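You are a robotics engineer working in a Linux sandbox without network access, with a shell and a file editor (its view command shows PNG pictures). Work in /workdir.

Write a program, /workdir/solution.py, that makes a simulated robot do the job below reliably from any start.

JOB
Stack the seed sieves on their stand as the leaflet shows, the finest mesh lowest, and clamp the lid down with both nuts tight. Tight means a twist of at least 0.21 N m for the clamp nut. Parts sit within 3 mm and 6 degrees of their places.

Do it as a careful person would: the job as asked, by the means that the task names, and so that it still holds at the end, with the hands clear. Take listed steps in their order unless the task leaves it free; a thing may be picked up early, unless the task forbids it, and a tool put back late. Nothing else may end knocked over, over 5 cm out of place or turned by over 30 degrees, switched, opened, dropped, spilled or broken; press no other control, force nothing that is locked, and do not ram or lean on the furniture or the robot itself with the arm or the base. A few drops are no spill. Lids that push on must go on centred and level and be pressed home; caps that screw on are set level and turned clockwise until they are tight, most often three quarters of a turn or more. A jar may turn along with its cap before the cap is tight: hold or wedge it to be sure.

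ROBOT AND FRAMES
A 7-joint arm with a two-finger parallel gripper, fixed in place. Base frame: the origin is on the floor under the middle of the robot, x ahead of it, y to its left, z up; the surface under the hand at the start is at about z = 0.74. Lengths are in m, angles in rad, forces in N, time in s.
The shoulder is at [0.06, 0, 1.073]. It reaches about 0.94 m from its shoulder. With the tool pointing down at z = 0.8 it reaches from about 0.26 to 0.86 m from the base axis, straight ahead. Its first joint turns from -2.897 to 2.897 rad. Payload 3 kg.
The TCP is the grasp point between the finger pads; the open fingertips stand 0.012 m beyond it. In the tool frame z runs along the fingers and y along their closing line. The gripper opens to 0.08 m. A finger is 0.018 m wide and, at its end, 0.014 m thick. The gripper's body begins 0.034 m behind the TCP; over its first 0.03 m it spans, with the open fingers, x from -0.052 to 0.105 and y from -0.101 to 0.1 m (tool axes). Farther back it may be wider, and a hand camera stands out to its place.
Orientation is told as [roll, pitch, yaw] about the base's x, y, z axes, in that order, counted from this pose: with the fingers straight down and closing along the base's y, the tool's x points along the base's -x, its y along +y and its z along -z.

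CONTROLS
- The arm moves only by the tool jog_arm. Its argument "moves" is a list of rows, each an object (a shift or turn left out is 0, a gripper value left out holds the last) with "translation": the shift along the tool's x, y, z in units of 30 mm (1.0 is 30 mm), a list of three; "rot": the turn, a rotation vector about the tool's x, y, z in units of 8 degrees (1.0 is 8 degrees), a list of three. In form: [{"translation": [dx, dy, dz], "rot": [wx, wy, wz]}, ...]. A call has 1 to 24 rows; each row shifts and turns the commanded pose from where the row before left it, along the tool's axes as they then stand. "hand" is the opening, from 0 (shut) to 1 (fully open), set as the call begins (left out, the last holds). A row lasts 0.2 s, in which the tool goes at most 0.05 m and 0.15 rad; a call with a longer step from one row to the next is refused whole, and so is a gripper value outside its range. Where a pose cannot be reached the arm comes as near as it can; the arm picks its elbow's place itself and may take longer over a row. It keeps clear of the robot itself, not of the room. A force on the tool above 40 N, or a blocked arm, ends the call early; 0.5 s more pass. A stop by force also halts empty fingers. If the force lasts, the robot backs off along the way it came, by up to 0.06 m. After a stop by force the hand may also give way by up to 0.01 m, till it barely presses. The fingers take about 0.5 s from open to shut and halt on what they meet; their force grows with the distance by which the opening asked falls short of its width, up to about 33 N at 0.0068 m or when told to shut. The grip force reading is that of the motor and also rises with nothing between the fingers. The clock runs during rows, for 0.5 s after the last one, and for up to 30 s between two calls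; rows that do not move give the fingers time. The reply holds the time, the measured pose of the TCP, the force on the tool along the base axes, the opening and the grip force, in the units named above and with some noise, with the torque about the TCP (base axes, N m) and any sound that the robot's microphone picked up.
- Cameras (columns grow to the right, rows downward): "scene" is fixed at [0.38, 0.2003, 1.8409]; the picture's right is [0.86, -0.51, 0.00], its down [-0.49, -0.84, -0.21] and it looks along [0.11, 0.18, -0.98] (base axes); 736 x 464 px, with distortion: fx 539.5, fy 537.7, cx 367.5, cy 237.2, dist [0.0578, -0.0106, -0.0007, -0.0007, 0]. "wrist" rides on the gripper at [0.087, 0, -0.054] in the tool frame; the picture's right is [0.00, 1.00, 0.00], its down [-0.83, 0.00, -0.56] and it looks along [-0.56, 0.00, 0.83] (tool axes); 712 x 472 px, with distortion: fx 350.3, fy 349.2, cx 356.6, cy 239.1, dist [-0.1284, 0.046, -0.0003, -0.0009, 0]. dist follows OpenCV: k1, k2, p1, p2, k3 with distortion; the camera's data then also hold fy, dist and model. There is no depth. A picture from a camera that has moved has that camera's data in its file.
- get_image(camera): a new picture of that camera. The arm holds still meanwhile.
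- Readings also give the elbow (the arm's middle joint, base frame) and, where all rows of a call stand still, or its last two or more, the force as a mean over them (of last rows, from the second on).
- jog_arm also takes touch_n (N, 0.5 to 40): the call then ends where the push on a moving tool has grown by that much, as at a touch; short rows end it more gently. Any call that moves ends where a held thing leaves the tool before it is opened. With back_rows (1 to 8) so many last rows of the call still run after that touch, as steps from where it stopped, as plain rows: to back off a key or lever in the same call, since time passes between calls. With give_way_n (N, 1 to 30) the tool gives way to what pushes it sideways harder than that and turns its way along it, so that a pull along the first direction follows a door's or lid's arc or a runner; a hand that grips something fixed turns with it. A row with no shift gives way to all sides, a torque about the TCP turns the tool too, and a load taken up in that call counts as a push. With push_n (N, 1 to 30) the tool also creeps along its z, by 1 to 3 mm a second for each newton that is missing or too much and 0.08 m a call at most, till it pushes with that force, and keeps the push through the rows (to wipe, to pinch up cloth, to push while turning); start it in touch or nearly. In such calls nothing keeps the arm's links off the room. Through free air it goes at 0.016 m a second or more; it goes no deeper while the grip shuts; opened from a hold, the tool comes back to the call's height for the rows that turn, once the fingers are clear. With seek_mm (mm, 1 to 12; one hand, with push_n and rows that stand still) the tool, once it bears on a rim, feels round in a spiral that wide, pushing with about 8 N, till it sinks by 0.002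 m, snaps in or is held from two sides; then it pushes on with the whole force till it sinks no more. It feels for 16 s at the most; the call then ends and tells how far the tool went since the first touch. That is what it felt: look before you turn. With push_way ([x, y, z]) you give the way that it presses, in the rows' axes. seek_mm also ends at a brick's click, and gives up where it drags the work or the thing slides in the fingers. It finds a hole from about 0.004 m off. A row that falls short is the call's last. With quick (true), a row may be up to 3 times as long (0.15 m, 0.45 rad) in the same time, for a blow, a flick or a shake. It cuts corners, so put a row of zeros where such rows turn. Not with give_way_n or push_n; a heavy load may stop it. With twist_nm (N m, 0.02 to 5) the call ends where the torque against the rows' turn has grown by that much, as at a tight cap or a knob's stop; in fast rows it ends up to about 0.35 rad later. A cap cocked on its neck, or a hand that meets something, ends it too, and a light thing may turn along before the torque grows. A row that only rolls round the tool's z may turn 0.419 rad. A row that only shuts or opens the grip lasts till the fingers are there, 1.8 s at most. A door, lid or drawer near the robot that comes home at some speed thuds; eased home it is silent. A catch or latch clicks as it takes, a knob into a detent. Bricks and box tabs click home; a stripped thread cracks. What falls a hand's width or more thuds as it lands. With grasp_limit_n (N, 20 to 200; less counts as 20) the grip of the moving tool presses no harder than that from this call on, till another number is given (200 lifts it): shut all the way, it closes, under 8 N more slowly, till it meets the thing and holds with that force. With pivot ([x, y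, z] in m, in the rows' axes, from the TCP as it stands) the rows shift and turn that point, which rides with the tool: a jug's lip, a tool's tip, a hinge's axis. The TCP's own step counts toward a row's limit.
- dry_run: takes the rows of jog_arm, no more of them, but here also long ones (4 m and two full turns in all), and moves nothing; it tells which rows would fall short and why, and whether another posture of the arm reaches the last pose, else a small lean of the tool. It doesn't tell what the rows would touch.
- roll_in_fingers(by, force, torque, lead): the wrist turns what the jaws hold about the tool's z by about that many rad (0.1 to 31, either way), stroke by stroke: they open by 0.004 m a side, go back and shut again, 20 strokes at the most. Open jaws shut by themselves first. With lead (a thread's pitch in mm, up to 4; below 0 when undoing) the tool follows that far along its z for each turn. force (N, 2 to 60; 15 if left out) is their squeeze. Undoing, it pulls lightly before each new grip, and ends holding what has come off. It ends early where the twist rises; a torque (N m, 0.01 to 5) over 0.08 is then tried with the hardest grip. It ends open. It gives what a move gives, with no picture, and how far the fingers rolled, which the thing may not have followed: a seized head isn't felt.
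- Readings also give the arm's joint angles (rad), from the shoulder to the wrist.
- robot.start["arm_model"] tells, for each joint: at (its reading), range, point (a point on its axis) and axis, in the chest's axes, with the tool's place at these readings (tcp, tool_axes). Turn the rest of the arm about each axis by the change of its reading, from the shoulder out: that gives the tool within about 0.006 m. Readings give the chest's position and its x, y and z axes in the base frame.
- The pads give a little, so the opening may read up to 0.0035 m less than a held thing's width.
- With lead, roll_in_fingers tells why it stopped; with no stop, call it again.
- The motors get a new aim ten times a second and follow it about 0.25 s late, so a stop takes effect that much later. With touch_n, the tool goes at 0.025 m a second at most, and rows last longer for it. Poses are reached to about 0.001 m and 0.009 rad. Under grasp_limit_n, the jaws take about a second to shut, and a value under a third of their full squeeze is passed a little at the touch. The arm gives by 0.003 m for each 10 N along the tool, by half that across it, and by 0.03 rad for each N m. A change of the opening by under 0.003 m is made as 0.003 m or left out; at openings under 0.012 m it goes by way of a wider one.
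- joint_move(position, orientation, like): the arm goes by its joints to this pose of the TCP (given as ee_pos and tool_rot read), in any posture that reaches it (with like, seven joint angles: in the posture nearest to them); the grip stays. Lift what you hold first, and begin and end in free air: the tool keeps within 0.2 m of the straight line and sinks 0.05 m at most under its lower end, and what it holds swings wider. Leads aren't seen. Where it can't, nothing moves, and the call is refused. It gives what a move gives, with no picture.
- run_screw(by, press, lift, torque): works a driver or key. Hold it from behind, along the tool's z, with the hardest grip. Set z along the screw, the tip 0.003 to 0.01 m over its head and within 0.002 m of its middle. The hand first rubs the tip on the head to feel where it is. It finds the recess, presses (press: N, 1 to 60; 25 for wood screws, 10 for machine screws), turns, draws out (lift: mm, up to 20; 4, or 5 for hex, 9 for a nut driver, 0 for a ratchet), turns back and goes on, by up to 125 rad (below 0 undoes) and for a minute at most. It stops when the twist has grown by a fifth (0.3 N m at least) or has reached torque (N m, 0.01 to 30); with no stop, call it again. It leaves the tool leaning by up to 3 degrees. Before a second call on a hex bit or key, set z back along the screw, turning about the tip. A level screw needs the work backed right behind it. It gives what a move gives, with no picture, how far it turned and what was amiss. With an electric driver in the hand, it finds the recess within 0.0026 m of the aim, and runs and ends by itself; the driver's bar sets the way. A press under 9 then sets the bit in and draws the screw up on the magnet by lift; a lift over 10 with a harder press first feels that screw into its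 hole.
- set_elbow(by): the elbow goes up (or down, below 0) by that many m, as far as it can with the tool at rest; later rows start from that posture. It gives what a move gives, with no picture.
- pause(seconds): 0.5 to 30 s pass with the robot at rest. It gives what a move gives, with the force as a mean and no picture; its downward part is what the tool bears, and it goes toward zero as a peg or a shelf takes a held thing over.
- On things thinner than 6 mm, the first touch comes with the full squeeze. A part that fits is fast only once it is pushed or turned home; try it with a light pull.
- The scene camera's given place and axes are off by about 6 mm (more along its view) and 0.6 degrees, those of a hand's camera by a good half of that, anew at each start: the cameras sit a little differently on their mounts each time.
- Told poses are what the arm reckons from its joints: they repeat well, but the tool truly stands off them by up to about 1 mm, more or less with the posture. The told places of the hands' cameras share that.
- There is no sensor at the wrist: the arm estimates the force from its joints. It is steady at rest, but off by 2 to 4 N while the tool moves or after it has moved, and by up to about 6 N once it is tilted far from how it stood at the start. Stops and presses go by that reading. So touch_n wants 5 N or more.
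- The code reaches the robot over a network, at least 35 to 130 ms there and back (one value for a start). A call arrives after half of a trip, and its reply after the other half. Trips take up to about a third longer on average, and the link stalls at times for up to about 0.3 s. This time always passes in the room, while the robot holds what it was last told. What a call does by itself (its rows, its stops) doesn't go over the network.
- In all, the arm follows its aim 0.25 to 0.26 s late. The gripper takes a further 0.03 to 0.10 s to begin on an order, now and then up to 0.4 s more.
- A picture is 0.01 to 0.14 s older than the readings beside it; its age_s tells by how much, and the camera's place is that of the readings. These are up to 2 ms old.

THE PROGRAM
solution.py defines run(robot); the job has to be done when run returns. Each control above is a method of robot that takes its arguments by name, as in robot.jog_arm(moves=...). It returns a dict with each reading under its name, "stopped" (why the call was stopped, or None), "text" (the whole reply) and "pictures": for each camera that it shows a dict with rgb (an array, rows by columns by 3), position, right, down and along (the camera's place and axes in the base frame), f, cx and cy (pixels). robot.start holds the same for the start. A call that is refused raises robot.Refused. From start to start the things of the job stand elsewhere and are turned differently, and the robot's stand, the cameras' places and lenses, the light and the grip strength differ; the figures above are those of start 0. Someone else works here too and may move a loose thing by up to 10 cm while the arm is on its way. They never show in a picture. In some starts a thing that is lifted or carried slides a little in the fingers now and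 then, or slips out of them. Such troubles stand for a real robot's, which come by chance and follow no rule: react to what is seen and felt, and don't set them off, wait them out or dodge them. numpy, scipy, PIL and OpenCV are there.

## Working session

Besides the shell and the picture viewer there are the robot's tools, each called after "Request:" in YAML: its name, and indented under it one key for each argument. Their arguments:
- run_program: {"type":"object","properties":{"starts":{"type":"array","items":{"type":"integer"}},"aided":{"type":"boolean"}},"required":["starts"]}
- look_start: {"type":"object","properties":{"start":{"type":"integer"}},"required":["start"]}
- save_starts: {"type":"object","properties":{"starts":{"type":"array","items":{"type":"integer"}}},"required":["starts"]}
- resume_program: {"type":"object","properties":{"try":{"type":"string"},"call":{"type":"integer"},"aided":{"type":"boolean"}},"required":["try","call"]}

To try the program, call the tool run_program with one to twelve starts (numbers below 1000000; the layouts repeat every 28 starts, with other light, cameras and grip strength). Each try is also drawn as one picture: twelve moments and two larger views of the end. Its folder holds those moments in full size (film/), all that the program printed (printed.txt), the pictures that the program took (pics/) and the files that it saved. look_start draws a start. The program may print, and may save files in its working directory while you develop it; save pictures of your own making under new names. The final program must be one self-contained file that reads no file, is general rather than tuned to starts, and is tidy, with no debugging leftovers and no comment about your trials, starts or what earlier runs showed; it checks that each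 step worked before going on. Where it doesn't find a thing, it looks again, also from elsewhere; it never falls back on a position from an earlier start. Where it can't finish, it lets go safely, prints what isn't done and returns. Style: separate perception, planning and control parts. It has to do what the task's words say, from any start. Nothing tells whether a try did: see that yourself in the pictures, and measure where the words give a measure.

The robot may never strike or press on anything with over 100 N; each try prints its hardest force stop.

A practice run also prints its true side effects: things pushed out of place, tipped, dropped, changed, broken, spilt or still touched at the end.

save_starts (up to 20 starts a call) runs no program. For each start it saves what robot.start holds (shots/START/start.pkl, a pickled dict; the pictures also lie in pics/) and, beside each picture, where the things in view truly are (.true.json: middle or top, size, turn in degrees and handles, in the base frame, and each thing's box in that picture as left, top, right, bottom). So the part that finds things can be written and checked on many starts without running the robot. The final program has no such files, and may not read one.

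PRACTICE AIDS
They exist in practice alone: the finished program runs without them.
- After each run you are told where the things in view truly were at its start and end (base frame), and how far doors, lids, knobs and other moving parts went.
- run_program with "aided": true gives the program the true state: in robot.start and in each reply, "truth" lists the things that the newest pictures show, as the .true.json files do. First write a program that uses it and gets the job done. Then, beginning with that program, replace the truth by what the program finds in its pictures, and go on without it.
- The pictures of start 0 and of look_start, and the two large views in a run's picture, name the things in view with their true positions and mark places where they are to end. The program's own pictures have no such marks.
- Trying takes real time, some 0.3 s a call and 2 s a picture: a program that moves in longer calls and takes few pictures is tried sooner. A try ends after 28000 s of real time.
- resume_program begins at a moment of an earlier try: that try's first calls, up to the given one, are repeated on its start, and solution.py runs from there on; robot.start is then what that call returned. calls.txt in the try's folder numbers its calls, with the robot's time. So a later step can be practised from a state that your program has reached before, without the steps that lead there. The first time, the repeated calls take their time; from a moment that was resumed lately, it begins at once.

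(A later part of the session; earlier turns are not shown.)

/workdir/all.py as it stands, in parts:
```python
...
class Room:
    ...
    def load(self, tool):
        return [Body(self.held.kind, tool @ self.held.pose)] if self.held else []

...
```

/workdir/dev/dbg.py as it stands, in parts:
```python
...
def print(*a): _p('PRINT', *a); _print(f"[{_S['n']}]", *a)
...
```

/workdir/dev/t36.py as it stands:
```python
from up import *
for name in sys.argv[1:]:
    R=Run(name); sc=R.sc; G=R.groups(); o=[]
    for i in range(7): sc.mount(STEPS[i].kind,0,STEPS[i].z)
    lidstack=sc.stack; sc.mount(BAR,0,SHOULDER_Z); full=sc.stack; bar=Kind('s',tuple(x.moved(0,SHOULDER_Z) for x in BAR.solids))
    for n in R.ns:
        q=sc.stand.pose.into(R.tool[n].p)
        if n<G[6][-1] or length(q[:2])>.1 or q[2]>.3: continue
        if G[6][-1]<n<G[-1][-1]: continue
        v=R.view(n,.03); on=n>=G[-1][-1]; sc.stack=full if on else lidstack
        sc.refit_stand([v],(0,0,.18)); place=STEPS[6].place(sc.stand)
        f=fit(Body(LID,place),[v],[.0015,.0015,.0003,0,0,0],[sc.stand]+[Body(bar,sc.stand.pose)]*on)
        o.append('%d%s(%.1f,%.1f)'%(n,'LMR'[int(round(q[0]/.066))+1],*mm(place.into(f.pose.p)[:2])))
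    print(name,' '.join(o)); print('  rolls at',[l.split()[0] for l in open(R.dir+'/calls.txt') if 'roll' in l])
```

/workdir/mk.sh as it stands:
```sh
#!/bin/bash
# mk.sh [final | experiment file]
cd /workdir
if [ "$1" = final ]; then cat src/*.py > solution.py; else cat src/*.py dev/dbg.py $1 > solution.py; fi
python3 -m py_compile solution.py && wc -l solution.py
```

Request:
resume_program:
  try: "032_start115"
  call: 345
  aided: true

```text
start 115: the program ran to its end; ended at 610 s after 2 calls; force stops 0; side effects: none; picture: runs/043_start115/film.png
truly, at the start (base frame, m): sieve stand middle [0.562, 0.38, 0.846], turned -63.0 degrees; catch pan middle [0.558, 0.569, 0.76], turned -58.0 degrees; blue sieve middle [0.334, 0.7, 0.76], turned -12.0 degrees; green sieve middle [0.502, 0.658, 0.76], turned -58.0 degrees; yellow sieve middle [0.472, 0.496, 0.76], turned 109.0 degrees; orange sieve middle [0.447, 0.748, 0.76], turned -58.0 degrees; red sieve middle [0.409, 0.601, 0.76], turned -58.0 degrees; sieve lid middle [0.685, 0.247, 0.758], turned 69.0 degrees; clamp bar middle [0.707, 0.079, 0.758], turned -58.0 degrees; steel washer middle [0.78, 0.113, 0.754], turned -58.0 degrees; steel washer middle [0.811, 0.062, 0.754], turned -58.0 degrees; clamp nut middle [0.787, 0.204, 0.752], turned -132.0 degrees; clamp nut middle [0.835, 0.176, 0.752], turned 108.0 degrees
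truly, at the end (base frame, m): sieve stand middle [0.562, 0.38, 0.846], turned -63.0 degrees; catch pan middle [0.562, 0.381, 0.771], turned -13.0 degrees; blue sieve middle [0.562, 0.381, 0.795], turned -63.0 degrees; green sieve middle [0.563, 0.38, 0.819], turned -98.0 degrees; yellow sieve middle [0.562, 0.381, 0.843], turned 116.0 degrees; orange sieve middle [0.562, 0.381, 0.867], turned -105.0 degrees; red sieve middle [0.562, 0.381, 0.891], turned -102.0 degrees; sieve lid middle [0.562, 0.381, 0.913], turned 84.0 degrees; clamp bar middle [0.562, 0.38, 0.932], turned -63.0 degrees; steel washer middle [0.592, 0.322, 0.938], turned -50.0 degrees; steel washer middle [0.532, 0.439, 0.938], turned -55.0 degrees; clamp nut middle [0.532, 0.439, 0.951], turned -34.0 degrees; clamp nut middle [0.835, 0.176, 0.752], turned 108.0 degrees; sieve tray middle [0.456, 0.629, 0.744], turned -58.0 degrees; sieve leaflet middle [0.875, 0.489, 0.873], turned -53.0 degrees; clamp parts tray middle [0.744, 0.161, 0.746], turned -58.0 degrees
[2] Traceback (most recent call last):
  File "solution.py", line 1797, in run
    try: globals().get('experiment', _run)(_Spy(robot))
         ~~~~~~~~~~~~~~~~~~~~~~~~~~~~~~~~~^^^^^^^^^^^^^
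  File "solution.py", line 1814, in experiment
    sc.stand, sc.leaflet = Body(STAND, _STAND), Body(LEAFLET, _LEAF)
                                                              ^^^^^
NameError: name '_LEAF' is not defined
```

```bash
cd /workdir && (sed -n '1,6p' dev/jolt2.py; sed -n '6,$p' dev/jolt3.py) > /tmp/j && mv /tmp/j dev/jolt3.py && cut -c1-40 dev/jolt3.py | head -9 && ./mk.sh dev/jolt3.py
```

```text
_TOLD=Pose([0.08546000000000001, 5.99999
_MOUNT=Pose([0.09124709744379245, -0.000
_GAINS=[1.0867586135864258, 1.1184934377
_STAND=Pose([0.5622104644908182, 0.37968
_LEAF=Pose([0.8750097331462634, 0.489521
def experiment(robot):
    robot.start = {**robot.start, 'pictu
    job = Job(robot); arm, sc = job.arm,
1834 solution.py
```

Request:
resume_program:
  try: "032_start115"
  call: 345
  aided: true

```text
start 115: the program ran to its end; ended at 790 s after 51 calls; force stops 0; side effects: none; picture: runs/044_start115/film.png
truly, at the start (base frame, m): sieve stand middle [0.562, 0.38, 0.846], turned -63.0 degrees; catch pan middle [0.558, 0.569, 0.76], turned -58.0 degrees; blue sieve middle [0.334, 0.7, 0.76], turned -12.0 degrees; green sieve middle [0.502, 0.658, 0.76], turned -58.0 degrees; yellow sieve middle [0.472, 0.496, 0.76], turned 109.0 degrees; orange sieve middle [0.447, 0.748, 0.76], turned -58.0 degrees; red sieve middle [0.409, 0.601, 0.76], turned -58.0 degrees; sieve lid middle [0.685, 0.247, 0.758], turned 69.0 degrees; clamp bar middle [0.707, 0.079, 0.758], turned -58.0 degrees; steel washer middle [0.78, 0.113, 0.754], turned -58.0 degrees; steel washer middle [0.811, 0.062, 0.754], turned -58.0 degrees; clamp nut middle [0.787, 0.204, 0.752], turned -132.0 degrees; clamp nut middle [0.835, 0.176, 0.752], turned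 108.0 degrees
truly, at the end (base frame, m): sieve stand middle [0.562, 0.381, 0.846], turned -63.0 degrees; catch pan middle [0.562, 0.381, 0.771], turned -13.0 degrees; blue sieve middle [0.562, 0.381, 0.795], turned -63.0 degrees; green sieve middle [0.563, 0.381, 0.819], turned -98.0 degrees; yellow sieve middle [0.563, 0.381, 0.843], turned 116.0 degrees; orange sieve middle [0.563, 0.381, 0.867], turned -105.0 degrees; red sieve middle [0.563, 0.381, 0.891], turned -102.0 degrees; sieve lid middle [0.563, 0.381, 0.913], turned 84.0 degrees; clamp bar middle [0.561, 0.38, 0.932], turned -63.0 degrees; steel washer middle [0.592, 0.322, 0.938], turned -52.0 degrees; steel washer middle [0.532, 0.44, 0.938], turned -58.0 degrees; clamp nut middle [0.532, 0.439, 0.947], turned -150.0 degrees; clamp nut middle [0.835, 0.176, 0.752], turned 108.0 degrees; sieve tray middle [0.456, 0.629, 0.744], turned -58.0 degrees; sieve leaflet middle [0.875, 0.489, 0.873], turned -53.0 degrees; clamp parts tray middle [0.744, 0.161, 0.746], turned -58.0 degrees
start (array([-0.2,  0.3]), array([-147.3,  673.5]), 0.2034999999999999)
61.4 [ 0.   0.2 -1.9] 17.279 None 0.0414 | , 0.0] / torque: [-0.05, 0.14, 0.17] / width: 0.0414 / grasp_force: 0.0 / joint angles: [0.777, 0.407, -0.028, 1.819, 0.005, 0.913, 1.861] / elbow: [0.2049, 0.1391, 1.331] / chest position: [0.0001, 0.0002, 1.0731] / chest axes: [[1.0, 0.0, 0.0], [0.0, 1.0, 0.0], [0.0, 0.0, 1.0]] / fingers rolled: 17.279 / strokes: 7
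(array([-0.2,  1.2]), array([-147.4,  673.3]), 0.2004999999999999)
39.7 [-0.2  0.1  0.8] 3.787 it turns too hard, or the strokes slip, at about 0.71 N m 0.0412 | oint angles: [0.464, 0.428, 0.318, 1.813, -0.168, 0.927, -0.974] / elbow: [0.2289, 0.114, 1.3281] / chest position: [0.0001, 0.0002, 1.0731] / chest axes: [[1.0, 0.0, 0.0], [0.0, 1.0, 0.0], [0.0, 0.0, 1.0]] / fingers rolled: 3.787 / strokes: 6 / stopped: it turns too hard, or the strokes slip, at about 0.71 N m
(array([-0.2,  1.1]), array([-147.5,  673.4]), 0.1994999999999999)
18.7 [-0.2  0.  -0.2] 0.262 it turns too hard, or the strokes slip, at about 0.74 N m 0.0424 | joint angles: [0.787, 0.41, -0.042, 1.815, 0.021, 0.916, 0.504] / elbow: [0.2052, 0.1399, 1.3299] / chest position: [0.0001, 0.0002, 1.0731] / chest axes: [[1.0, 0.0, 0.0], [0.0, 1.0, 0.0], [0.0, 0.0, 1.0]] / fingers rolled: 0.262 / strokes: 3 / stopped: it turns too hard, or the strokes slip, at about 0.74 N m
(array([-0.2,  1. ]), array([-147.7,  673.6]), 0.1994999999999999)
twist 0.500516
(array([-0.3,  1.1]), array([-147.5,  673.3]), 0.1994999999999999)
```

```bash
cd /workdir && ./mk.sh final; ls runs/042_start115 runs/036_start131; sed -n 1,60p dev/dbg.py; cat dev/up.py
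```

```text
1709 solution.py
runs/036_start131:
calls.txt
film
film.png
pics
printed.txt
solution.py

runs/042_start115:
calls.txt
film
film.png
log.pkl
log.txt
pics
printed.txt
solution.py


# ---- development wrapper ----
import time as _time, pickle as _pk, traceback as _tb, sys as _sys
np.set_printoptions(suppress=True, linewidth=200)
_mm = lambda x: np.round(np.asarray(x) * 1e3, 1)
_N = {'stand': 'sieve stand', 'lid': 'sieve lid', 'washer': 'steel washer', 'nut': 'clamp nut', 'parts tray': 'clamp parts tray', 'leaflet': 'sieve leaflet'}
_S = dict(n=0, truth=[], t=0, fits=[], views={}, calls=[])
class _Spy:
    def __init__(s, r): s._r = r; s.start = r.start; s.Refused = r.Refused; _S['truth'] = r.start.get('truth') or []
    def __getattr__(s, name):
        f = getattr(s._r, name)
        def call(**k):
            _S['n'] += 1
            d = f(**k)
            if name == 'get_image': _S['truth'] = d.get('truth') or []
            _S['t'] = d.get('time', _S['t'])
            _S['calls'].append((_S['n'], name, {a: (len(b) if a == 'moves' else b) for a, b in k.items()}, {a: b for a, b in d.items() if a not in ('pictures', 'arm_model')}))
            extra = [l for l in d['text'].split('\n') if l.split(':')[0] not in ('time', 'ee_pos', 'tool_rot', 'ft_force', 'torque', 'width', 'grasp_force', 'joint angles', 'elbow', 'chest position', 'chest axes', 'mean force', 'stops so far', "joints allow a turn about the tool's z of")]
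            extra = ' | '.join(extra).replace("the force on the tool changed by as much as was asked; the commanded pose now lies on the row's line, as far along as the tool got", 'touch')
            if name != 'get_image' and (extra.strip() and not (k.get('touch_n') == 6 and extra.endswith(': touch')) or name not in ('jog_arm', 'joint_move') or k.get('hand') == 0): _p(name, _mm(d.get('ee_pos', 0)), 'w', _mm(d.get('width', 0)), 'F', d.get('ft_force'), extra)
            return d
        return call
_L = []
def _p(*a): _L.append(' '.join(map(str, (f"[{_S['n']} {_S['t']:.0f}s]", *a))))
_print = print
def print(*a): _p('PRINT', *a); _print(f"[{_S['n']}]", *a)
def _true(body):
    T = _S['truth']; T = T['things'] if isinstance(T, dict) else T
    T = [x for x in T if x['name'] == _N.get(body.kind.name, body.kind.name)]
    if not T: return ''
    c = body.pose.out(UP * (0.106 if body.kind.name == 'stand' else body.kind.height / 2))
    x = min(T, key=lambda x: length(c - x['centre']))
    return f"ERR {_mm(c - x['centre'])} tilt {np.degrees(body.pose.tilt):.0f}|{x['tilt']}"
_vi = View.__init__
def _view_init(s, picture, camera, reading, opening):
    _vi(s, picture, camera, reading, opening); s.n = _S['n']
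    _S['views'][s.n] = dict(pic={**{k: v for k, v in picture.items() if k != 'rgb'}, 'png': cv2.imencode('.png', np.asarray(picture['rgb'], np.uint8))[1].tobytes()}, opening=opening, truth=_S['truth']); _S['cam'] = camera
View.__init__ = _view_init
def _ser(b): return (b.kind.name, len(b.kind.solids), b.pose.p.tolist(), b.pose.R.tolist(), b.match)
_fit = fit
def fit(body, views, spread, screens=(), frame=None, tries=1500):
    r = _fit(body, views, spread, screens, frame, tries)
    f = _sys._getframe(1)
    while f.f_code.co_name.startswith('<'): f = f.f_back
    who = f.f_code.co_name
    if who not in ('detect', 'settle_on_pads', 'fit_fallen', 'clearest_first'):
        _S['fits'].append(dict(n=_S['n'], who=who, start=_ser(body), end=_ser(r), views=[v.n for v in views], screens=[_ser(b) for b in screens], spread=list(spread)))
        R = frame.R if frame else np.eye(3)
        if who not in ('find_stand', 'find_surroundings') or r.match > .2:
            _p(f"  f{len(_S['fits'])-1} {who} {body.kind.name} m{r.match:.2f} d{_mm((r.pose.p - body.pose.p) @ R)} r{_mm(turn_vector(r.pose.R @ body.pose.R.T) @ R).round()}", _true(r))
    return r
def _trace(cls, name, show=lambda s, r, *a: ''):
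    f = getattr(cls, name, None)
    if f is None: return
    def g(s, *a, **k):
        if cls is Job: _p(name.upper(), *[getattr(x, 'name', None) or (str(x) if isinstance(x, Step) else '') for x in a])
        try: r = f(s, *a, **k)
        except Trouble as e:
            if not getattr(e, 'told', 0): _p('TROUBLE', e); e.told = 1
from lib import *
import json
class Run:
    def __init__(s,name):
        s.dir='/workdir/runs/'+name.replace('_','_start'); s.cam=Camera(TOLD_MOUNT); s.c={}
        s.meta={int(f.split('/')[-1].split('_')[0]):json.load(open(f)) for f in glob.glob(s.dir+'/pics/*_wrist.json')}
        s.ns=sorted(s.meta)[1:]; s.tool={n:told_eye(s.meta[n])@TOLD_MOUNT.inverse() for n in s.ns}
        k=[i for i,n in enumerate(s.ns) if i and s.tool[n].p[2]<1.0][0]
        V=[s.view(n,.08) for n in s.ns[:k][-5:]]; balance(s.cam,V); calibrate(s.cam,V); s.sc=Scene(); s.sc.find_stand(V[1:]); s.V=V
    def view(s,n,w):
        p=dict(s.meta[n]); p['rgb']=cv2.imread(f'{s.dir}/pics/{n:03d}_wrist.png')[...,::-1]; v=View(p,s.cam,s.tool[n],w); v.n=n; v.rgb=p['rgb']; return v
    def groups(s):
        near=[length((s.tool[n].p-s.sc.stand.pose.p)[:2])<.045 and s.tool[n].p[2]<1.03 for n in s.ns]
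        G=[]
        for i,n in enumerate(s.ns):
            if near[i]:
                if not near[i-1]: G.append([s.ns[i-1]])
                G[-1].append(n)
        return G
```

```bash
cd /workdir && python3 - <<'EOF'
import pickle, numpy as np
np.set_printoptions(suppress=True, linewidth=200, precision=1)
R=np.array([[0.45635,0.8898],[-0.8898,0.45635]])
for run in ('042','044'):
    S=pickle.load(open(f'runs/{run}_start115/log.pkl','rb'))
    last=None
    names=['catch pan','blue sieve','green sieve','yellow sieve','orange sieve','red sieve','sieve lid','clamp bar']
    for n,v in S['views'].items():
        T=v['truth']; T=T['things'] if isinstance(T,dict) else T
        d={x['name']:x for x in T}
        if 'sieve lid' not in d: continue
        o=np.array([0.56221,0.37969])
        row=[(np.array(d[k]['centre'][:2])-o)@R*1e3 if k in d else [np.nan]*2 for k in names]
        y=np.array(row)[:,1]
        if last is None or abs(y[6]-last[6])>1.2: print(run,n,y, np.array(row)[:,0], [d[k].get('yaw',d[k].get('turn')) for k in names if k in d]); last=y
print(d['sieve lid'])
EOF
```

```text
042 6 [ 0.4  0.4  0.8  0.4  0.4  0.4  0.4 -0. ] [-1.3 -1.3  0.1 -1.3 -1.3 -1.3 -1.3 -0.4] [-13.0, -63.0, -98.0, 116.0, -105.0, -102.0, 84.0, -63.0]
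042 49 [ 0.4  0.4  1.3  1.3  1.3  1.3  1.8 -0. ] [-1.3 -1.3 -0.8 -0.8 -0.8 -0.8 -1.7 -0.4] [-13.0, -63.0, -98.0, 116.0, -105.0, -102.0, 84.0, -62.0]
042 201 [0.9 1.8 2.6 3.1 3.1 2.6 3.1 0.4] [-2.2 -1.7 -1.2 -2.1 -2.1 -1.2 -2.1 -1.3] [-13.0, -63.0, -98.0, 116.0, -105.0, -102.0, 84.0, -62.0]
042 331 [1.3 2.2 2.2 2.7 3.6 3.6 4.9 0.9] [-3.  -2.6 -2.6 -3.5 -3.  -3.  -3.5 -2.2] [-12.0, -62.0, -97.0, 117.0, -104.0, -101.0, 85.0, -62.0]
042 363 [1.3 2.2 0.9 0.9 0.9 0.9 2.2 0.9] [-3.  -2.6 -2.2 -2.2 -2.2 -2.2 -2.6 -2.2] [-12.0, -62.0, -97.0, 117.0, -104.0, -101.0, 85.0, -62.0]
042 575 [1.8 1.8 2.7 2.7 2.7 3.6 3.6 0.4] [-3.9 -3.9 -3.5 -3.5 -3.5 -3.  -3.  -3.5] [-12.0, -62.0, -97.0, 117.0, -103.0, -101.0, 86.0, -61.0]
044 6 [ 0.4  0.4  0.8  0.4  0.4  0.4  0.4 -0. ] [-1.3 -1.3  0.1 -1.3 -1.3 -1.3 -1.3 -0.4] [-13.0, -63.0, -98.0, 116.0, -105.0, -102.0, 84.0, -63.0]
{'name': 'sieve lid', 'centre': [0.563, 0.381, 0.913], 'size': [0.076, 0.076, 0.027], 'yaw': 84.0, 'tilt': 0, 'foot_top_z': [0.9, 0.927]}
```

```bash
cd /workdir/dev && nproc && (for r in 032_112 032_113 032_115 032_116 032_117 032_118 032_119 032_120 032_121 032_122 032_123 036_124 036_125 036_126 036_127 036_128 036_129 036_130 036_131 036_132 036_133 036_134 036_135; do echo $r; done | timeout 560 xargs -P 4 -I{} sh -c 'python3 t36.py {} 2>&1 | head -1' | sed -E 's/ [0-9]+([LMR])/ \1/g' | cut -c1-260)
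```

```text
2
032_116 M(0.4,-1.0) M(0.1,-0.9) L(-0.0,-1.0) L(0.3,-0.6) L(0.1,-0.8) R(0.2,-1.0) R(0.2,-1.1) R(0.1,-1.0) L(-0.2,-0.8) L(0.1,-0.5) L(0.1,-0.7) L(0.1,-1.0) L(0.1,-0.9) L(0.0,-1.0) L(0.0,-1.2) L(-0.6,-0.9) R(0.4,-0.8) R(0.2,-0.6) R(0.1,-0.8) R(0.1,-0.9) R(0.2,-0.
032_115 M(-0.2,0.0) M(-0.1,0.2) L(-0.4,0.1) L(-0.3,0.3) L(-0.4,0.1) L(-0.4,0.1) L(-0.5,-0.0) L(-0.4,0.2) R(-0.2,0.3) R(-0.3,0.4) R(-0.3,0.4) L(-0.4,0.2) L(-0.3,0.3) L(-0.2,0.3) L(-0.3,0.2) L(-0.3,0.5) L(-0.1,2.2) L(-0.3,1.9) L(-0.4,1.7) R(0.1,2.3) R(-0.3,2.5) 
032_112 M(-0.3,0.5) M(-0.5,0.4) L(-0.7,0.4) L(-0.6,0.6) L(-0.7,0.6) R(-0.3,0.4) R(-0.6,0.7) R(-0.3,0.6) L(-0.6,0.3) L(-0.4,0.6) L(-0.5,0.5) L(-0.4,0.5) L(-0.4,0.7) L(-0.5,0.4) L(-0.5,0.3) L(-1.1,0.4) R(-0.3,0.4) R(-0.5,0.6) R(-0.3,0.5) R(-0.3,0.3) R(-0.1,0.5) 
032_113 M(-0.1,-0.3) M(-0.2,-0.4) L(-0.5,-0.4) L(-0.3,-0.1) L(-0.3,-0.2) R(-0.1,-0.3) R(-0.4,0.0) R(-0.4,-0.1) L(-0.4,-0.4) L(-0.4,-0.4) L(-0.3,-0.3) L(-0.3,-0.2) L(-0.3,-0.1) L(-0.2,-0.2) L(-0.3,-0.5) L(-0.7,-0.5) R(-0.4,0.4) R(-0.0,-0.3) R(-0.1,-0.2) R(-0.1,
032_117 M(-0.0,0.8) M(-0.4,0.5) L(-0.5,0.5) L(-0.3,0.9) L(-0.4,0.8) R(-0.1,0.5) R(-0.2,0.6) R(-0.2,0.4) L(-0.4,0.5) L(-0.3,0.7) L(-0.3,0.6) L(-0.3,0.7) L(-0.3,0.6) L(-0.2,0.6) L(-0.2,0.6) L(-0.6,0.3) R(-1.1,0.4) R(-0.3,0.4) R(-0.5,0.5) R(-0.2,0.4) R(-0.1,0.5) 
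032_118 M(-0.1,-0.1) M(-0.3,-0.2) L(-0.4,-0.4) L(-0.3,0.0) L(-0.4,-0.0) R(-0.1,-0.2) R(-0.4,0.1) R(-0.3,-0.2) L(-0.5,-0.2) L(-0.3,-0.1) L(-0.4,0.0) L(-0.4,0.1) L(-0.5,0.1) L(-0.4,-0.3) L(-0.4,-0.3) L(-0.3,-0.4) R(-0.1,0.0) R(-0.0,-0.3) R(0.0,-0.5) R(-0.0,-0.4)
032_120 M(0.1,0.1) M(0.2,0.1) L(0.1,0.1) L(0.2,0.6) L(0.1,0.5) R(0.3,0.2) R(0.1,0.6) R(0.1,0.4) L(1.0,1.3) L(0.1,0.2) L(0.2,0.2) L(0.1,0.7) L(0.1,0.8) L(0.0,0.6) L(0.0,0.6) L(0.3,0.1) R(0.2,0.3) R(0.3,0.2) R(0.5,0.2) R(0.3,0.4) R(0.3,0.4) R(0.5,0.2) R(0.5,0.2)
032_119 M(-0.2,0.7) M(-0.4,0.7) L(-0.7,0.4) L(-0.5,0.8) L(-0.6,0.9) R(-0.0,0.7) R(-0.4,0.6) R(-0.4,0.7) L(0.8,1.4) L(-0.4,0.8) L(-0.6,0.7) L(-0.5,0.8) L(-0.6,0.8) L(-0.8,0.9) L(-0.7,0.8) L(-0.6,0.6) R(0.0,1.0) R(-0.2,0.9) R(-0.1,0.6) R(-0.2,0.6) R(-0.1,0.7) R(
032_121 M(0.3,0.6) M(0.2,0.7) L(-0.0,0.5) L(0.1,0.9) L(0.1,0.8) R(0.3,0.7) R(0.2,0.6) R(0.5,0.7) L(0.4,0.5) L(0.4,0.7) L(0.7,0.7) L(0.6,0.8) L(0.6,0.7) L(0.6,0.7) L(0.5,0.5) L(0.3,0.6) R(1.0,1.0) R(0.7,0.8) R(0.8,0.6) R(0.7,0.7) R(0.8,0.7) R(0.9,0.8) R(0.9,0.8
032_123 M(0.2,0.9) M(-0.0,0.9) L(-0.2,0.9) L(-0.1,0.9) L(-0.4,1.0) R(0.1,1.0) R(-0.1,1.0) R(-0.0,0.9) L(-0.4,1.0) L(-0.3,1.1) L(-0.3,1.1) L(-0.3,1.1) L(-0.1,1.2) L(-0.3,0.8) L(-0.2,0.7) L(-0.6,0.6) R(0.1,0.8) R(-0.1,1.0) R(0.0,0.6) R(0.1,0.5) R(0.0,0.7) R(0.1,
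032_122 M(-0.3,-0.3) M(-0.8,-0.3) L(-0.7,-0.5) L(-0.6,-0.2) L(-0.6,-0.3) R(-0.2,-0.3) R(-0.5,-0.5) R(-0.5,-0.5) L(-0.7,-0.2) L(-0.7,-0.5) L(-0.5,-0.5) L(-0.7,-0.5) L(-0.6,-0.4) L(-0.5,-0.4) L(-0.6,-0.6) L(-0.6,-0.6) R(-0.2,0.2) R(-0.1,-0.3) R(-0.3,-0.3) R(-0.2
036_124 M(-0.1,0.4) M(-0.1,0.2) L(-0.5,0.3) L(-0.5,0.2) L(-0.4,0.2) R(-0.1,0.3) R(-0.1,0.2) R(-0.0,0.3) L(-0.4,0.2) L(-0.1,0.4) L(-0.1,0.5) L(-0.1,0.5) L(-0.2,0.5) L(-0.2,0.2) L(-0.2,0.3) L(-0.6,0.3) R(0.3,0.6) R(0.2,0.2) R(0.5,-0.1) R(0.3,-0.0) R(0.3,0.2) R(0
036_126 M(0.5,0.7) M(0.3,0.5) L(0.1,0.5) L(0.3,0.8) L(0.2,0.7) R(0.4,0.6) R(0.3,0.5) R(0.3,0.6) L(0.0,0.6) L(0.2,0.5) L(0.2,0.5) L(0.3,0.7) L(0.4,0.7) L(0.3,0.3) L(0.4,0.2) L(-0.3,0.5) R(0.6,0.6) R(0.5,0.4) R(0.6,0.3) R(0.5,0.2) R(0.5,0.3) R(0.6,0.3) R(0.5,0.3
036_125 M(-0.4,-0.5) M(-0.7,-0.6) L(-0.7,-0.6) L(-0.5,-0.3) L(-0.6,-0.5) R(-0.4,-0.5) R(-0.7,-0.2) R(-0.7,-0.2) L(-0.8,-0.7) L(-0.7,-0.5) L(-0.7,-0.4) L(-0.7,-0.4) L(-0.7,-0.4) L(-0.6,-0.7) L(-0.6,-0.5) L(-0.8,-0.7) R(-1.2,0.3) R(-0.4,-0.6) R(-0.4,-0.5) R(-0.2
036_127 M(-0.1,-0.0) M(0.0,-0.3) L(-0.4,-0.3) L(-0.3,-0.0) L(-0.2,0.0) R(0.1,-0.3) R(-0.2,0.1) R(-0.2,0.0) R(-0.2,0.1) R(-0.2,-0.3) L(-0.3,-0.4) L(-0.2,0.1) L(-0.2,-0.1) L(-0.2,0.1) L(-0.3,0.0) L(-0.3,-0.1) L(-0.7,-1.1) L(-1.4,-0.9) R(-0.5,-0.5) R(-0.6,-1.0) R
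036_128 M(-0.6,0.6) M(-0.8,0.6) L(-1.0,0.5) L(-0.8,0.8) L(-0.9,0.7) R(-0.6,0.7) R(-0.8,0.7) R(-0.9,0.4) L(-1.0,0.7) L(-0.9,0.9) L(-0.7,0.7) L(-0.8,0.7) L(-0.9,0.3) L(-0.8,0.2) L(-0.8,0.1) L(-1.0,0.1) R(0.0,0.3) R(-0.1,0.3) R(-0.3,0.5) R(-0.3,0.4) R(-0.2,0.3) R
036_131 M(-0.4,0.2) M(-0.6,-0.2) L(-0.7,-0.1) L(-0.6,0.4) L(-0.8,0.3) R(-0.6,-0.0) R(-0.6,0.3) R(-0.6,0.2) R(-0.6,0.0) L(-0.8,-0.1) L(-0.7,0.2) L(-0.6,0.2) L(-0.7,0.3) L(-0.4,0.1) L(-0.5,0.2) L(-0.8,0.3) L(-0.6,2.1) L(-0.5,2.0) L(-1.1,1.5) R(-0.6,1.7) R(-0.7,2
036_129 M(-0.3,0.5) M(-0.2,0.4) L(-0.4,0.2) L(-0.4,0.6) L(-0.4,0.5) R(-0.1,0.3) R(-0.4,0.7) R(-0.4,0.6) L(-0.4,0.2) L(-0.5,0.5) L(-0.3,0.6) L(-0.3,0.7) L(-0.3,1.1) L(-0.4,1.2) L(-0.7,1.3) L(-0.7,0.9) R(-0.9,2.3) R(-0.4,1.2) R(-0.6,0.9) R(-0.4,1.0) R(-0.4,1.0) 
036_130 M(0.1,-0.1) M(0.3,-0.3) L(-0.1,-0.4) L(0.1,-0.1) L(0.0,-0.2) R(0.3,-0.3) R(0.1,-0.1) R(0.1,-0.1) L(-0.0,-0.5) L(0.0,-0.3) L(-0.1,-0.3) L(-0.1,-0.3) L(-0.0,0.1) L(0.0,-0.1) L(-0.1,-0.4) L(-0.6,-0.4) R(0.2,-0.1) R(-0.0,0.2) R(0.0,0.1) R(0.1,-0.0) R(0.2,0
036_132 M(-0.2,0.5) M(-0.3,0.6) L(-0.5,0.3) L(-0.3,0.6) L(-0.5,0.6) R(-0.1,0.6) R(-0.3,0.4) R(-0.4,0.6) L(-0.5,0.4) L(-0.4,0.4) L(-0.5,0.3) L(-0.4,0.3) L(-0.4,0.3) L(-0.5,0.1) L(-0.4,0.1) L(-0.9,0.3) R(-0.1,0.6) R(-0.5,0.8) R(-0.3,0.5) R(-0.2,0.4) R(-0.4,0.5) 
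036_133 M(-0.1,0.1) M(-0.5,0.1) L(-0.6,0.0) L(-0.3,0.2) L(-0.5,0.2) R(-0.4,0.0) R(-0.5,0.3) R(-0.7,0.1) L(1.2,0.8) L(-0.5,0.1) L(-0.4,0.0) L(-0.4,0.1) L(-1.0,0.1) L(-1.4,-0.1) L(-1.5,0.0) L(-1.7,0.1) R(-2.3,0.6) R(-1.3,0.2) R(-1.2,0.4) R(-1.3,0.1) R(-1.6,0.0) 
036_134 M(0.2,0.1) M(0.2,0.0) L(-0.2,-0.1) L(0.1,0.3) L(0.0,0.3) R(0.3,0.2) R(-0.0,0.2) R(0.1,0.1) L(0.0,-0.0) L(0.1,-0.0) L(0.0,-0.1) L(0.0,-0.1) L(-0.1,0.1) L(0.0,0.0) L(0.1,0.1) L(-0.3,0.2) R(0.6,0.5) R(0.2,0.6) R(0.5,0.1) R(0.6,0.0) R(0.6,0.4) R(0.6,0.4) R
036_135 M(-0.2,-0.0) M(-0.3,-0.0) L(-0.5,-0.1) L(-0.4,0.2) L(-0.4,0.2) R(-0.1,0.0) R(-0.4,0.0) R(-0.4,0.0) L(-0.5,-0.1) L(-0.5,0.1) L(-0.4,0.2) L(-0.4,0.1) L(-0.4,0.3) L(-0.5,0.2) L(-0.7,0.1) L(-1.0,0.1) R(-0.3,0.2) R(-0.5,0.3) R(-0.5,0.1) R(-0.4,-0.1) R(-0.3,
```

```bash
cd /workdir && cat src/f_plan.py
```

```text
# ======================================================================================
# Planning
# ======================================================================================

UPPER_ARM, FOREARM, FOREARM_KINK = 0.3266, 0.3928, 0.2117
KNUCKLE_BACK, WRIST_ASIDE = 0.207, 0.088
ROLL_MIDDLE, ROLL_RANGE = 0.785, 2.72
FINGERTIP = 0.0128
NARROW = 0.012
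APPROACH, FIRST_LOOK = 0.045, 0.095
HAND = Kind('hand', (Prism(-0.16, -0.034, half=(0.033, 0.110)),
                     Prism(-0.11, -0.034, half=(0.080, 0.020), at=(0.027, 0)),
                     Prism(-0.30, -0.10, 0.050)))
# From the wrist's middle: x points along the forearm to the elbow, z along the wrist's axis.
FOREARM_SHAPE = Kind('forearm', (Prism(-0.056, 0.130, 0.052), Prism(-0.056, 0.120, half=(0.19, 0.05), at=(0.19, 0))))


@dataclass(frozen=True)
class Handling:
    """How a kind of part is taken and put in its place."""
    point: tuple          # where the TCP goes, in the part's frame
    opening: float        # of the fingers, before taking it and after letting go
    pitches: tuple        # possible turns of the tool about its closing line
    rolls: tuple          # possible turns about its x, which the part follows as the fingers shut
    facing: float         # the tool's best turn at the stand, from the stand's x
    entry: float          # how far above its place the part begins to enter
    shorts: tuple = (0,)  # by how much a pitched tool may stop short of the point

    def stretched(self):
        """The same for a part at the very end of the arm's reach."""
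        return replace(self, pitches=(0.3, 0.45, 0.6, 0.7, 0.8, 0.9, 1.0), rolls=(0, 0.15, -0.15, 0.3, -0.3),
                       shorts=(0.004, 0.007))


SIEVE_ROLLS = (0, 0.08, 0.16, 0.24, 0.32, 0.4)
NUT_PITCHES = (0, 0.1, -0.1, 0.2, -0.2, -0.28, 0.3, 0.4, 0.5, 0.58, 0.66, 0.74)
HANDLING = {
    **dict.fromkeys(SIEVES, Handling((0, WALL_RADIUS, 0.024), 0.018, (0, 0.2, -0.2), SIEVE_ROLLS, np.pi + 0.1, 0.006)),
    LID: Handling((0, 0, 0.026), 0.040, (0, 0.15, -0.15, 0.3, 0.45), (0,), np.pi / 2 + 0.9, 0.006),
    BAR: Handling((0, 0, 0.010), 0.042, (0,), (0,), np.pi, STUD_TOP - SHOULDER_Z),
    WASHER: Handling((0, 0, 0.007), 0.036, NUT_PITCHES, (0,), np.pi / 2, STUD_TOP - SHOULDER_Z - BAR.height),
    NUT: Handling((0, 0, 0.015), 0.040, NUT_PITCHES, (0,), np.pi / 2, 0.007),
}


@dataclass(frozen=True)
class Step:
    """A part and its place on the stand."""
    kind: Kind
    x: float
    z: float

    def __str__(self):
        return f"the {'left ' * (self.x < 0)}{'right ' * (self.x > 0)}{self.kind.name}"

    def place(self, stand):
        return stand.pose @ Pose([self.x, 0, self.z])


NESTING = (*SIEVES, LID)
STEPS = (*(Step(kind, 0, BASE_TOP + i * STACK_PITCH) for i, kind in enumerate(NESTING)),
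         Step(BAR, 0, SHOULDER_Z),
         *(Step(kind, x, STUD_TOP - HANDLING[kind].entry) for kind in (WASHER, NUT) for x in (-POST_X, POST_X)))
NUT_SEAT = SHOULDER_Z + BAR.height + WASHER.height
THREAD_PITCH, NUT_FLAT, LEAST_PAD_FRICTION = 0.00125, 0.0107, 0.2
TIGHT, ALLOWED_OFFSET = 0.21, 0.003
# Shifts along the tool's x and y to try when a part does not enter its place.
SEARCH_PATTERN = 0.0013 * np.array([(0, 0), (1, 0), (-1, 0), (0, 1), (0, -1), (2, 0), (-2, 0),
                                    (1, 1), (-1, -1), (1, -1), (-1, 1), (0, 2), (0, -2)])


def stance(pose):
    """A tool pose as the arm sees it: bearing, distance, height, roll, and lean about the outward and left axes."""
    angle, lean = bearing(pose.p), swing(-UP, pose.R[:, 2])
    roll = wrap(Pose(R=turn(-lean) @ pose.R @ TOOL_DOWN).yaw - angle, ROLL_MIDDLE)
    return np.array([angle, distance_out(pose.p), pose.p[2], roll, *(lean @ turn(UP * angle))[:2]])


def tool_pose(angle, distance, height, roll=0.0, lean_x=0.0, lean_y=0.0):
    """The inverse of `stance`."""
    local = Pose([distance, 0, height], turn([lean_x, lean_y, 0]) @ turn(UP * roll) @ TOOL_DOWN)
    return upright([*SHOULDER[:2], 0], angle) @ local


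def lean_of(tool):
    return np.pi - tool.tilt


def posture(model, tool, joints):
    """Joint angles near the given ones that reach the tool pose with the elbow right over the line to the wrist."""
    def miss(angles):
        pose = Pose(UP * SHOULDER[2])
        for axis, point, change in zip(model['axis'], model['point'], np.insert(angles, 2, 0) - model['at']):
            pose = pose @ Pose(point, turn(np.multiply(axis, change))) @ Pose(point).inverse()
        pose = pose @ Pose(model['tcp'], np.transpose(model['tool_axes']))
        return np.r_[pose.p - tool.p, 0.2 * turn_vector(pose.R @ tool.R.T)]

    return np.insert(least_squares(miss, np.delete(joints, 2)).x, 2, 0)


def forearm_pose(tool):
    """Where the forearm is, with the elbow up."""
    fingers_way = tool.R[:, 2]
    knuckle = tool.p - KNUCKLE_BACK * fingers_way
    left = heading(bearing(knuckle) + np.pi / 2)
    back = unit(SHOULDER - knuckle)
    for _ in range(3):
        axis = np.cross(fingers_way, back)
        axis = unit(axis * np.sign(axis @ left) + 0.1 * left)
        wrist = knuckle + WRIST_ASIDE * unit(np.cross(axis, fingers_way))
        span = length(SHOULDER - wrist)
        rise = np.arccos(np.clip((span ** 2 + FOREARM ** 2 - UPPER_ARM ** 2) / (2 * span * FOREARM), -1, 1))
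        back = turn(heading(bearing(wrist) + np.pi / 2) * (rise + FOREARM_KINK)) @ (SHOULDER - wrist) / span
    across = unit(np.cross(axis, back))
    return Pose(wrist, np.column_stack([back, across, np.cross(back, across)]))


def strain(tool):
    """0 for a pose that the arm reaches with ease, 1 at the end of its reach or of its roll."""
    forearm = forearm_pose(tool)
    span = length(forearm.p - SHOULDER)
    bent_back = -tool.R[:, 2] @ np.cross(forearm.R[:, 0], forearm.R[:, 2])
    return max(0, (span - 0.700) / 0.0175, (0.26 - span) / 0.04, (bent_back - 0.2) / 0.25,
               (abs(stance(tool)[3] - ROLL_MIDDLE) - ROLL_RANGE) / 0.2 + 1)


class Room:
    """The free space over the table, for the hand with this opening and with what it holds."""

    def __init__(self, scene, opening, held=None, but=None):
        self.scene, self.held, self.fingers = scene, held, fingers(opening)
        self.tall, self.low = (np.vstack([np.zeros((1, 3))] + [body.surface for body in bodies if body is not but])
                               for bodies in (scene.screens(), scene.trays + scene.loose))
        self.low = self.low[self.low[:, 2] > TABLE_Z + TRAY_FLOOR + 0.001]

    def tall_gap(self, tool):
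        """How far the arm and its load stay from the stand and the leaflet."""
        bodies = [Body(HAND, tool), Body(self.fingers, tool), Body(FOREARM_SHAPE, forearm_pose(tool))]
        return min(body.gap(self.tall) for body in bodies + self.load(tool))

    def low_gaps(self, body):
        """How far a part of the hand stays from the ground, and how far from what lies on it."""
        surface = body.surface
        surface = surface[surface[:, 2] < surface[:, 2].min() + TRAY_FLOOR]
        height = (surface - self.scene.on_ground(surface))[:, 2].min()
        return height, height if height > 0.08 else body.gap(self.low)

    def load(self, tool):
        return [Body(self.held.kind, tool @ self.held.pose)] if self.held else []

    def gap(self, tool):
        bodies = [Body(HAND, tool), Body(self.fingers, tool), *self.load(tool)]
        return min(self.tall_gap(tool), *(2 * min(self.low_gaps(body)) for body in bodies))


def shortfall(gap, wanted):
    """A cost that is 0 for the wanted gap and 1 at a touch, and grows fast beyond."""
    return max(0, 1 - gap / wanted) ** 3


def choose_grasp(body, how, scene, avoid):
    """The best tool pose to take a part with, and the part's pose in the shut hand; None if there is none.

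    Poses like those in `avoid` have failed before and count as worse.
    """
    kind = body.kind
    room, shut = Room(scene, how.opening, but=body), fingers(kind.grip)
    spins = np.arange(0, 2 * np.pi, np.pi / 18) + bearing(body.pose.p) - body.pose.yaw if kind.patch else (0, np.pi)
    resting, options = body.pose.at_height(max(body.pose.p[2], scene.on_ground(body.pose.p)[0, 2])), []
    for spin, pitch, roll, short, raised in product(spins, how.pitches, how.rolls, how.shorts, (0, 0.003, 0.006)):
        hold = upright(UP * raised, spin) @ Pose(how.point, turn([0, pitch, 0]) @ TOOL_DOWN).shifted((short, 0, 0))
        tool = resting @ hold @ Pose(R=turn([roll, 0, 0]))
        twist = wrap(Pose(R=tool.R @ TOOL_DOWN).yaw - bearing(tool.p), ROLL_MIDDLE) - (how.facing - np.pi / 2)
        cost = 0.5 * lean_of(tool) + abs(pitch) * (0.3 + 20 * kind.radius) + 0.03 * abs(twist)
        cost += 40 * raised + 20 * short
        cost += sum(0.1 for other in avoid if length(turn_vector(other.R.T @ tool.R)) < 0.3)
        options.append((cost, tool, hold))
    best_cost, best = np.inf, None
    for cost, tool, hold in sorted(options, key=lambda option: option[0]):
        if cost >= best_cost:
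            break
        before = tool.shifted(body.axis * APPROACH)
        if strain(tool) > 1 or strain(before) > 1 or strain(before.shifted(UP * FIRST_LOOK)) > 1:
            continue
        tall = min(room.tall_gap(tool), room.tall_gap(before))
        low = min(room.low_gaps(Body(HAND, tool)))
        if tall < 0.002 or low < 0 or Body(HAND, tool).gap(body.surface) < 0.002:
            continue
        tips = np.min([room.low_gaps(Body(pair, tool)) for pair in (room.fingers, shut)], 0)
        cost += 0.3 * strain(tool) ** 2 + 2 * shortfall(tall, 0.035) + shortfall(low, 0.012)
        cost += sum(0.6 * shortfall(gap, 0.004) for gap in tips)
        if tips.min() > -0.001 and cost < best_cost:
            best_cost, best = cost, (tool, hold.inverse())
    return best


def choose_drag(body, scene):
    """A tool pose with the shut fingertips on a part, and a shift that draws it into the open; or None."""
    room = Room(scene, 0, but=body)
    things = np.vstack([room.tall, room.low])

    def freedom(shift):
        return sum(Body(body.kind, body.pose.shifted(share * shift)).gap(points, 0.1) * weight
                   for share in (0.3, 0.6, 1) for points, weight in ((things, 3), (room.tall, 1)))

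    shift = max((0.05 * heading(angle) for angle in np.arange(0, 2 * np.pi, np.pi / 8)), key=freedom)
    top = body.pose.out(UP * (SIEVE_FLOOR if body.kind in SIEVES else body.kind.height))
    for lean, yaw in product((0, 0.2, 0.4, 0.6), np.arange(0, 2 * np.pi, np.pi / 12)):
        axes = turn(lean * np.cross(UP, unit(shift))) @ turn(UP * yaw) @ TOOL_DOWN
        lowest = np.r_[np.clip(-30 * axes[2, :2], -1, 1) * (0.008, 0.009), FINGERTIP]
        tool = Pose(top - axes @ lowest, axes)
        if all(strain(pose) < 0.9 and room.tall_gap(pose) > 0.006 for pose in (tool, tool.shifted(shift))):
            return tool, shift
    return None


def tool_at_place(place, held, yaw):
    """The tool pose that brings the held part to its place; `yaw` is the tool's turn from the place's x."""
    hold = held.pose.inverse()
    spin = yaw - (np.arctan2(hold.R[1, 1], hold.R[0, 1]) - np.pi / 2)
    if not held.kind.patch:
        spin = np.pi * round(spin / np.pi)
    return place @ upright((0, 0, 0), spin) @ hold


def pauses(kind, tool, stand):
    """The tool poses from which to look on the way to this one at a place: one aside of it, and one right above."""
    away = stand.pose.R[:, 1]
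    aside = {BAR: 0.05 * UP - 0.045 * away, LID: 0.03 * UP, **dict.fromkeys(SIEVES, -0.09 * away)}
    above = tool.shifted(UP * (HANDLING[kind].entry + 0.012))
    return above.shifted(aside.get(kind, 0.02 * UP - 0.05 * tool.R[:, 0] * (1, 1, 0))), above


def choose_placing(step, held, scene):
    """The best turn of the tool for putting the held part in its place, or None."""
    how = HANDLING[held.kind]
    room, options = Room(scene, how.opening), []
    for change in np.arange(-np.pi, np.pi, np.pi / 24) if held.kind.patch else (0, -np.pi):
        tool = tool_at_place(step.place(scene.stand), held, how.facing + change)
        aside, above = pauses(held.kind, tool, scene.stand)
        gap = min(body.gap(room.tall) for body in (Body(HAND, tool), Body(FOREARM_SHAPE, forearm_pose(tool))))
        effort = max(strain(pose) for pose in (tool, aside, above.shifted(UP * 0.04)))
        if gap > 0.004 and effort < 0.8 and lean_of(tool) < 0.55 and room.tall_gap(aside) > 0.002:
            options.append((0.3 * abs(change) + effort + 2 * shortfall(gap, 0.02), how.facing + change))
    return min(options)[1] if options else None


def choose_parking(held, taken, scene):
    """A tool pose, leaning like the one the held part was taken with, that sets it down on a free spot of a tray."""
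    room, options = Room(scene, HANDLING[held.kind].opening, held), []
    floor = list(product(np.arange(-0.12, 0.121, 0.015), np.arange(-0.075, 0.076, 0.015), [TRAY_FLOOR]))
    for place, turned in product(np.vstack([tray.pose.out(floor) for tray in scene.trays]), (0, -1.2, 1.2)):
        tool = upright((0, 0, 0), turned + bearing(place) - bearing(taken.p)) @ taken
        part = Body(held.kind, tool @ held.pose)
        tool = tool.shifted(place - (*part.middle[:2], part.surface[:, 2].min()))
        gaps = [body.gap(room.low) for body in (*room.load(tool), Body(room.fingers, tool), Body(HAND, tool))]
        cost = sum(map(shortfall, (*gaps, room.tall_gap(tool)), (0.03, 0.02, 0.01, 0.05))) + 10 * (min(gaps) < 0.002)
        options.append((cost + strain(tool) + tool.apart(taken) + 2 * max(0, distance_out(place) - 0.72), tool))
    return min(options, key=lambda option: option[0])[1]


def close_outlooks(near, scene, camera):
    """Tool poses from which the camera sees the table from close by, beginning at a place and working outward."""
    room = Room(scene, 0.08)
    unseen = grid_round(np.r_[near[:2], TABLE_Z + BASE_TOP + 0.002], 0.36, 0.03)
    unseen = np.array([point for point in unseen
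                       if abs(distance_out(point) - 0.62) < 0.3 and not scene.stand.covers(point)])
    unseen = unseen[np.argsort(length(unseen[:, :2] - near[:2]))]
    stances = product(bearing(near) + np.arange(-0.6, 0.61, 0.15), (0.4, 0.5, 0.6, 0.7, 0.78), (0.89, 0.98),
                      (-1.5, 0, 1.5, 3.0))
    tools = [tool for tool in (tool_pose(*each) for each in stances) if strain(tool) < 0.8 and room.gap(tool) > 0.03]
    sights = []
    for tool in tools:
        eye = tool @ camera.mount
        local = eye.into(unseen)
        right, down = (local[:, :2] / local[:, 2:].clip(1e-3, None)).T
        hidden = np.any([body.hides(eye.p, unseen) for body in scene.screens()], 0)
        sights.append((abs(right) < 0.7) & (abs(down - 0.2) < 0.4) & (length(local) < 0.33) & ~hidden)
    sights = np.array(sights).reshape(len(tools), -1)
    while sights.any():
        sights = sights[:, sights.any(0)]
        best = np.argmax(sights @ (1 / (5 + np.arange(sights.shape[1]))))
        yield tools[best]
        sights = sights[:, ~sights[best]]


def stance_steps(start, end, step):
    """Tool poses from one stance to another, about `step` apart."""
    change = end - start
    shift = length([change[0] * max(start[1], end[1]), *change[1:3]])
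    turning = max(abs(change[0] + change[3]), abs(change[3])) + length(change[4:])
    count = int(np.ceil(max(shift, 0.33 * turning) / step - 1e-6))
    return [tool_pose(*(start + change * (i + 1) / count)) for i in range(count)]


def choose_route(start, goal, room):
    """A short, free way between two tool poses: legs of (stance, stance, least gap); None if there is none."""
    if room.tall_gap(goal) < -0.002:
        return None
    first, last = stance(start), stance(goal)
    least = min(0.010, room.gap(start) - 0.002, room.gap(goal) - 0.002)
    most = max(1, strain(start), strain(goal))
    top = max(first[2], last[2])
    checked = {}

    def check(a, b):
        key = (*a, *b)
        if key not in checked:
            gaps = []
            for pose in stance_steps(a, b, 0.02):
                gaps.append(room.gap(pose) if strain(pose) <= most else -1)
                if gaps[-1] < least:
                    break
            checked[key] = min(gaps), sum(shortfall(gap, 0.04) + 0.06 * (min(gaps) < NARROW) for gap in gaps)
        return checked[key]

    routes = [[first, last]]
    heights = [top] + [z for z in (0.86, 0.93, 1.0, 1.06, 1.12) if z > top + 0.01]
    for height, distance in product(heights, (1, 0.75, 0.5, 0.42, 0.35)):
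        above = [np.r_[end[:2], height, end[3:]] for end in (first, last)]
        inward = [np.r_[end[0], distance, height, end[3], 0, 0] if end[1] > distance else end for end in above]
        routes.append([first, above[0], *inward, above[1], last])
        routes.append([first, *inward, last])
    routes = [[(a, b) for a, b in zip(route, route[1:]) if length(a - b) > 1e-5] for route in routes]
    costs = [sum(0.05 + 0.02 * len(stance_steps(*leg, 0.02)) for leg in legs) for legs in routes]
    best_cost, best = np.inf, None
    for i in np.argsort(costs):
        cost, legs = costs[i], []
        for a, b in routes[i]:
            if cost >= best_cost:
                break
            gap, closeness = check(a, b)
            cost += closeness if gap >= least else np.inf
            legs.append((a, b, gap))
        if cost < best_cost:
            best_cost, best = cost, legs
    return best
```

```bash
cd /workdir/dev && for r in 036_131 036_127 036_133; do python3 t36.py $r; cat ../runs/${r/_/_start}/printed.txt | cut -c1-120; done; sed -n '/roll/,$p' ../runs/036_start131/calls.txt | grep -B1 roll | grep -v '^--' | tr '\n' ';'
```

```text
036_131 249M(-0.4,0.2) 311M(-0.6,-0.2) 333L(-0.7,-0.1) 336L(-0.6,0.4) 341L(-0.8,0.3) 359R(-0.6,-0.0) 363R(-0.6,0.3) 366R(-0.6,0.2) 372R(-0.6,0.0) 393L(-0.8,-0.1) 395L(-0.7,0.2) 398L(-0.6,0.2) 401L(-0.7,0.3) 406L(-0.4,0.1) 409L(-0.5,0.2) 419L(-0.8,0.3) 429L(-0.6,2.1) 439L(-0.5,2.0) 455L(-1.1,1.5) 472R(-0.6,1.7) 475R(-0.7,2.1) 480R(-0.8,2.2) 483R(-0.7,2.1) 494R(-0.8,2.3) 505R(-0.6,2.0) 514R(-0.4,1.9) 528R(-0.4,1.7) 535L(-0.9,2.0) 543L(-1.1,2.1)
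  rolls at ['370', '379', '388', '440', '450', '460']
Attempt 1 to place the clamp bar: the clamp bar has left the fingers.
The left nut bears a twist of more than 0.45 N m.
The right nut bears a twist of more than 0.38 N m.
The left nut bears a twist of more than 0.42 N m.
The sieves are stacked and the lid is clamped down with both nuts tight.
036_127 278M(-0.1,-0.0) 305M(0.0,-0.3) 327L(-0.4,-0.3) 330L(-0.3,-0.0) 335L(-0.2,0.0) 353R(0.1,-0.3) 356R(-0.2,0.1) 359R(-0.2,0.0) 362R(-0.2,0.1) 368R(-0.2,-0.3) 388L(-0.3,-0.4) 391L(-0.2,0.1) 396L(-0.2,-0.1) 399L(-0.2,0.1) 410L(-0.3,0.0) 421L(-0.3,-0.1) 429L(-0.7,-1.1) 448L(-1.4,-0.9) 466R(-0.5,-0.5) 469R(-0.6,-1.0) 474R(-0.3,-1.3) 477R(-0.4,-1.3) 490R(-0.2,-1.3) 503R(-0.3,-0.8) 512R(-0.2,-0.9) 526R(-0.3,-0.9) 531L(-0.8,-0.9) 542L(-0.7,-0.9)
  rolls at ['361', '371', '381', '435', '447', '459']
Attempt 1 to place the red sieve: the red sieve has left the fingers.
The left nut bears a twist of more than 0.42 N m.
The right nut bears a twist of more than 0.41 N m.
The left nut bears a twist of more than 0.40 N m.
The sieves are stacked and the lid is clamped down with both nuts tight.
036_133 247M(-0.1,0.1) 274M(-0.5,0.1) 296L(-0.6,0.0) 299L(-0.3,0.2) 304L(-0.5,0.2) 324R(-0.4,0.0) 327R(-0.5,0.3) 333R(-0.7,0.1) 360L(1.2,0.8) 362L(-0.5,0.1) 368L(-0.4,0.0) 372L(-0.4,0.1) 383L(-1.0,0.1) 394L(-1.4,-0.1) 406L(-1.5,0.0) 418L(-1.7,0.1) 441R(-2.3,0.6) 443R(-1.3,0.2) 448R(-1.2,0.4) 453R(-1.3,0.1) 465R(-1.6,0.0) 477R(-1.6,0.2) 487R(-1.5,0.3) 504R(-1.6,0.5) 511L(-2.1,0.4) 524L(-2.2,0.5)
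  rolls at ['335', '345', '355', '411', '422', '433']
The left nut bears a twist of more than 0.50 N m.
The right nut bears a twist of more than 0.50 N m.
The left nut bears a twist of more than 0.48 N m.
The sieves are stacked and the lid is clamped down with both nuts tight.
370 649.9 s roll_in_fingers;378 662.2 s jog_arm;379 723.9 s roll_in_fingers;387 736.4 s jog_arm;388 761.2 s roll_in_fingers;439 830.6 s jog_arm;440 892.1 s roll_in_fingers;449 906.1 s jog_arm;450 967.7 s roll_in_fingers;459 981.7 s jog_arm;460 1007.9 s roll_in_fingers;
```

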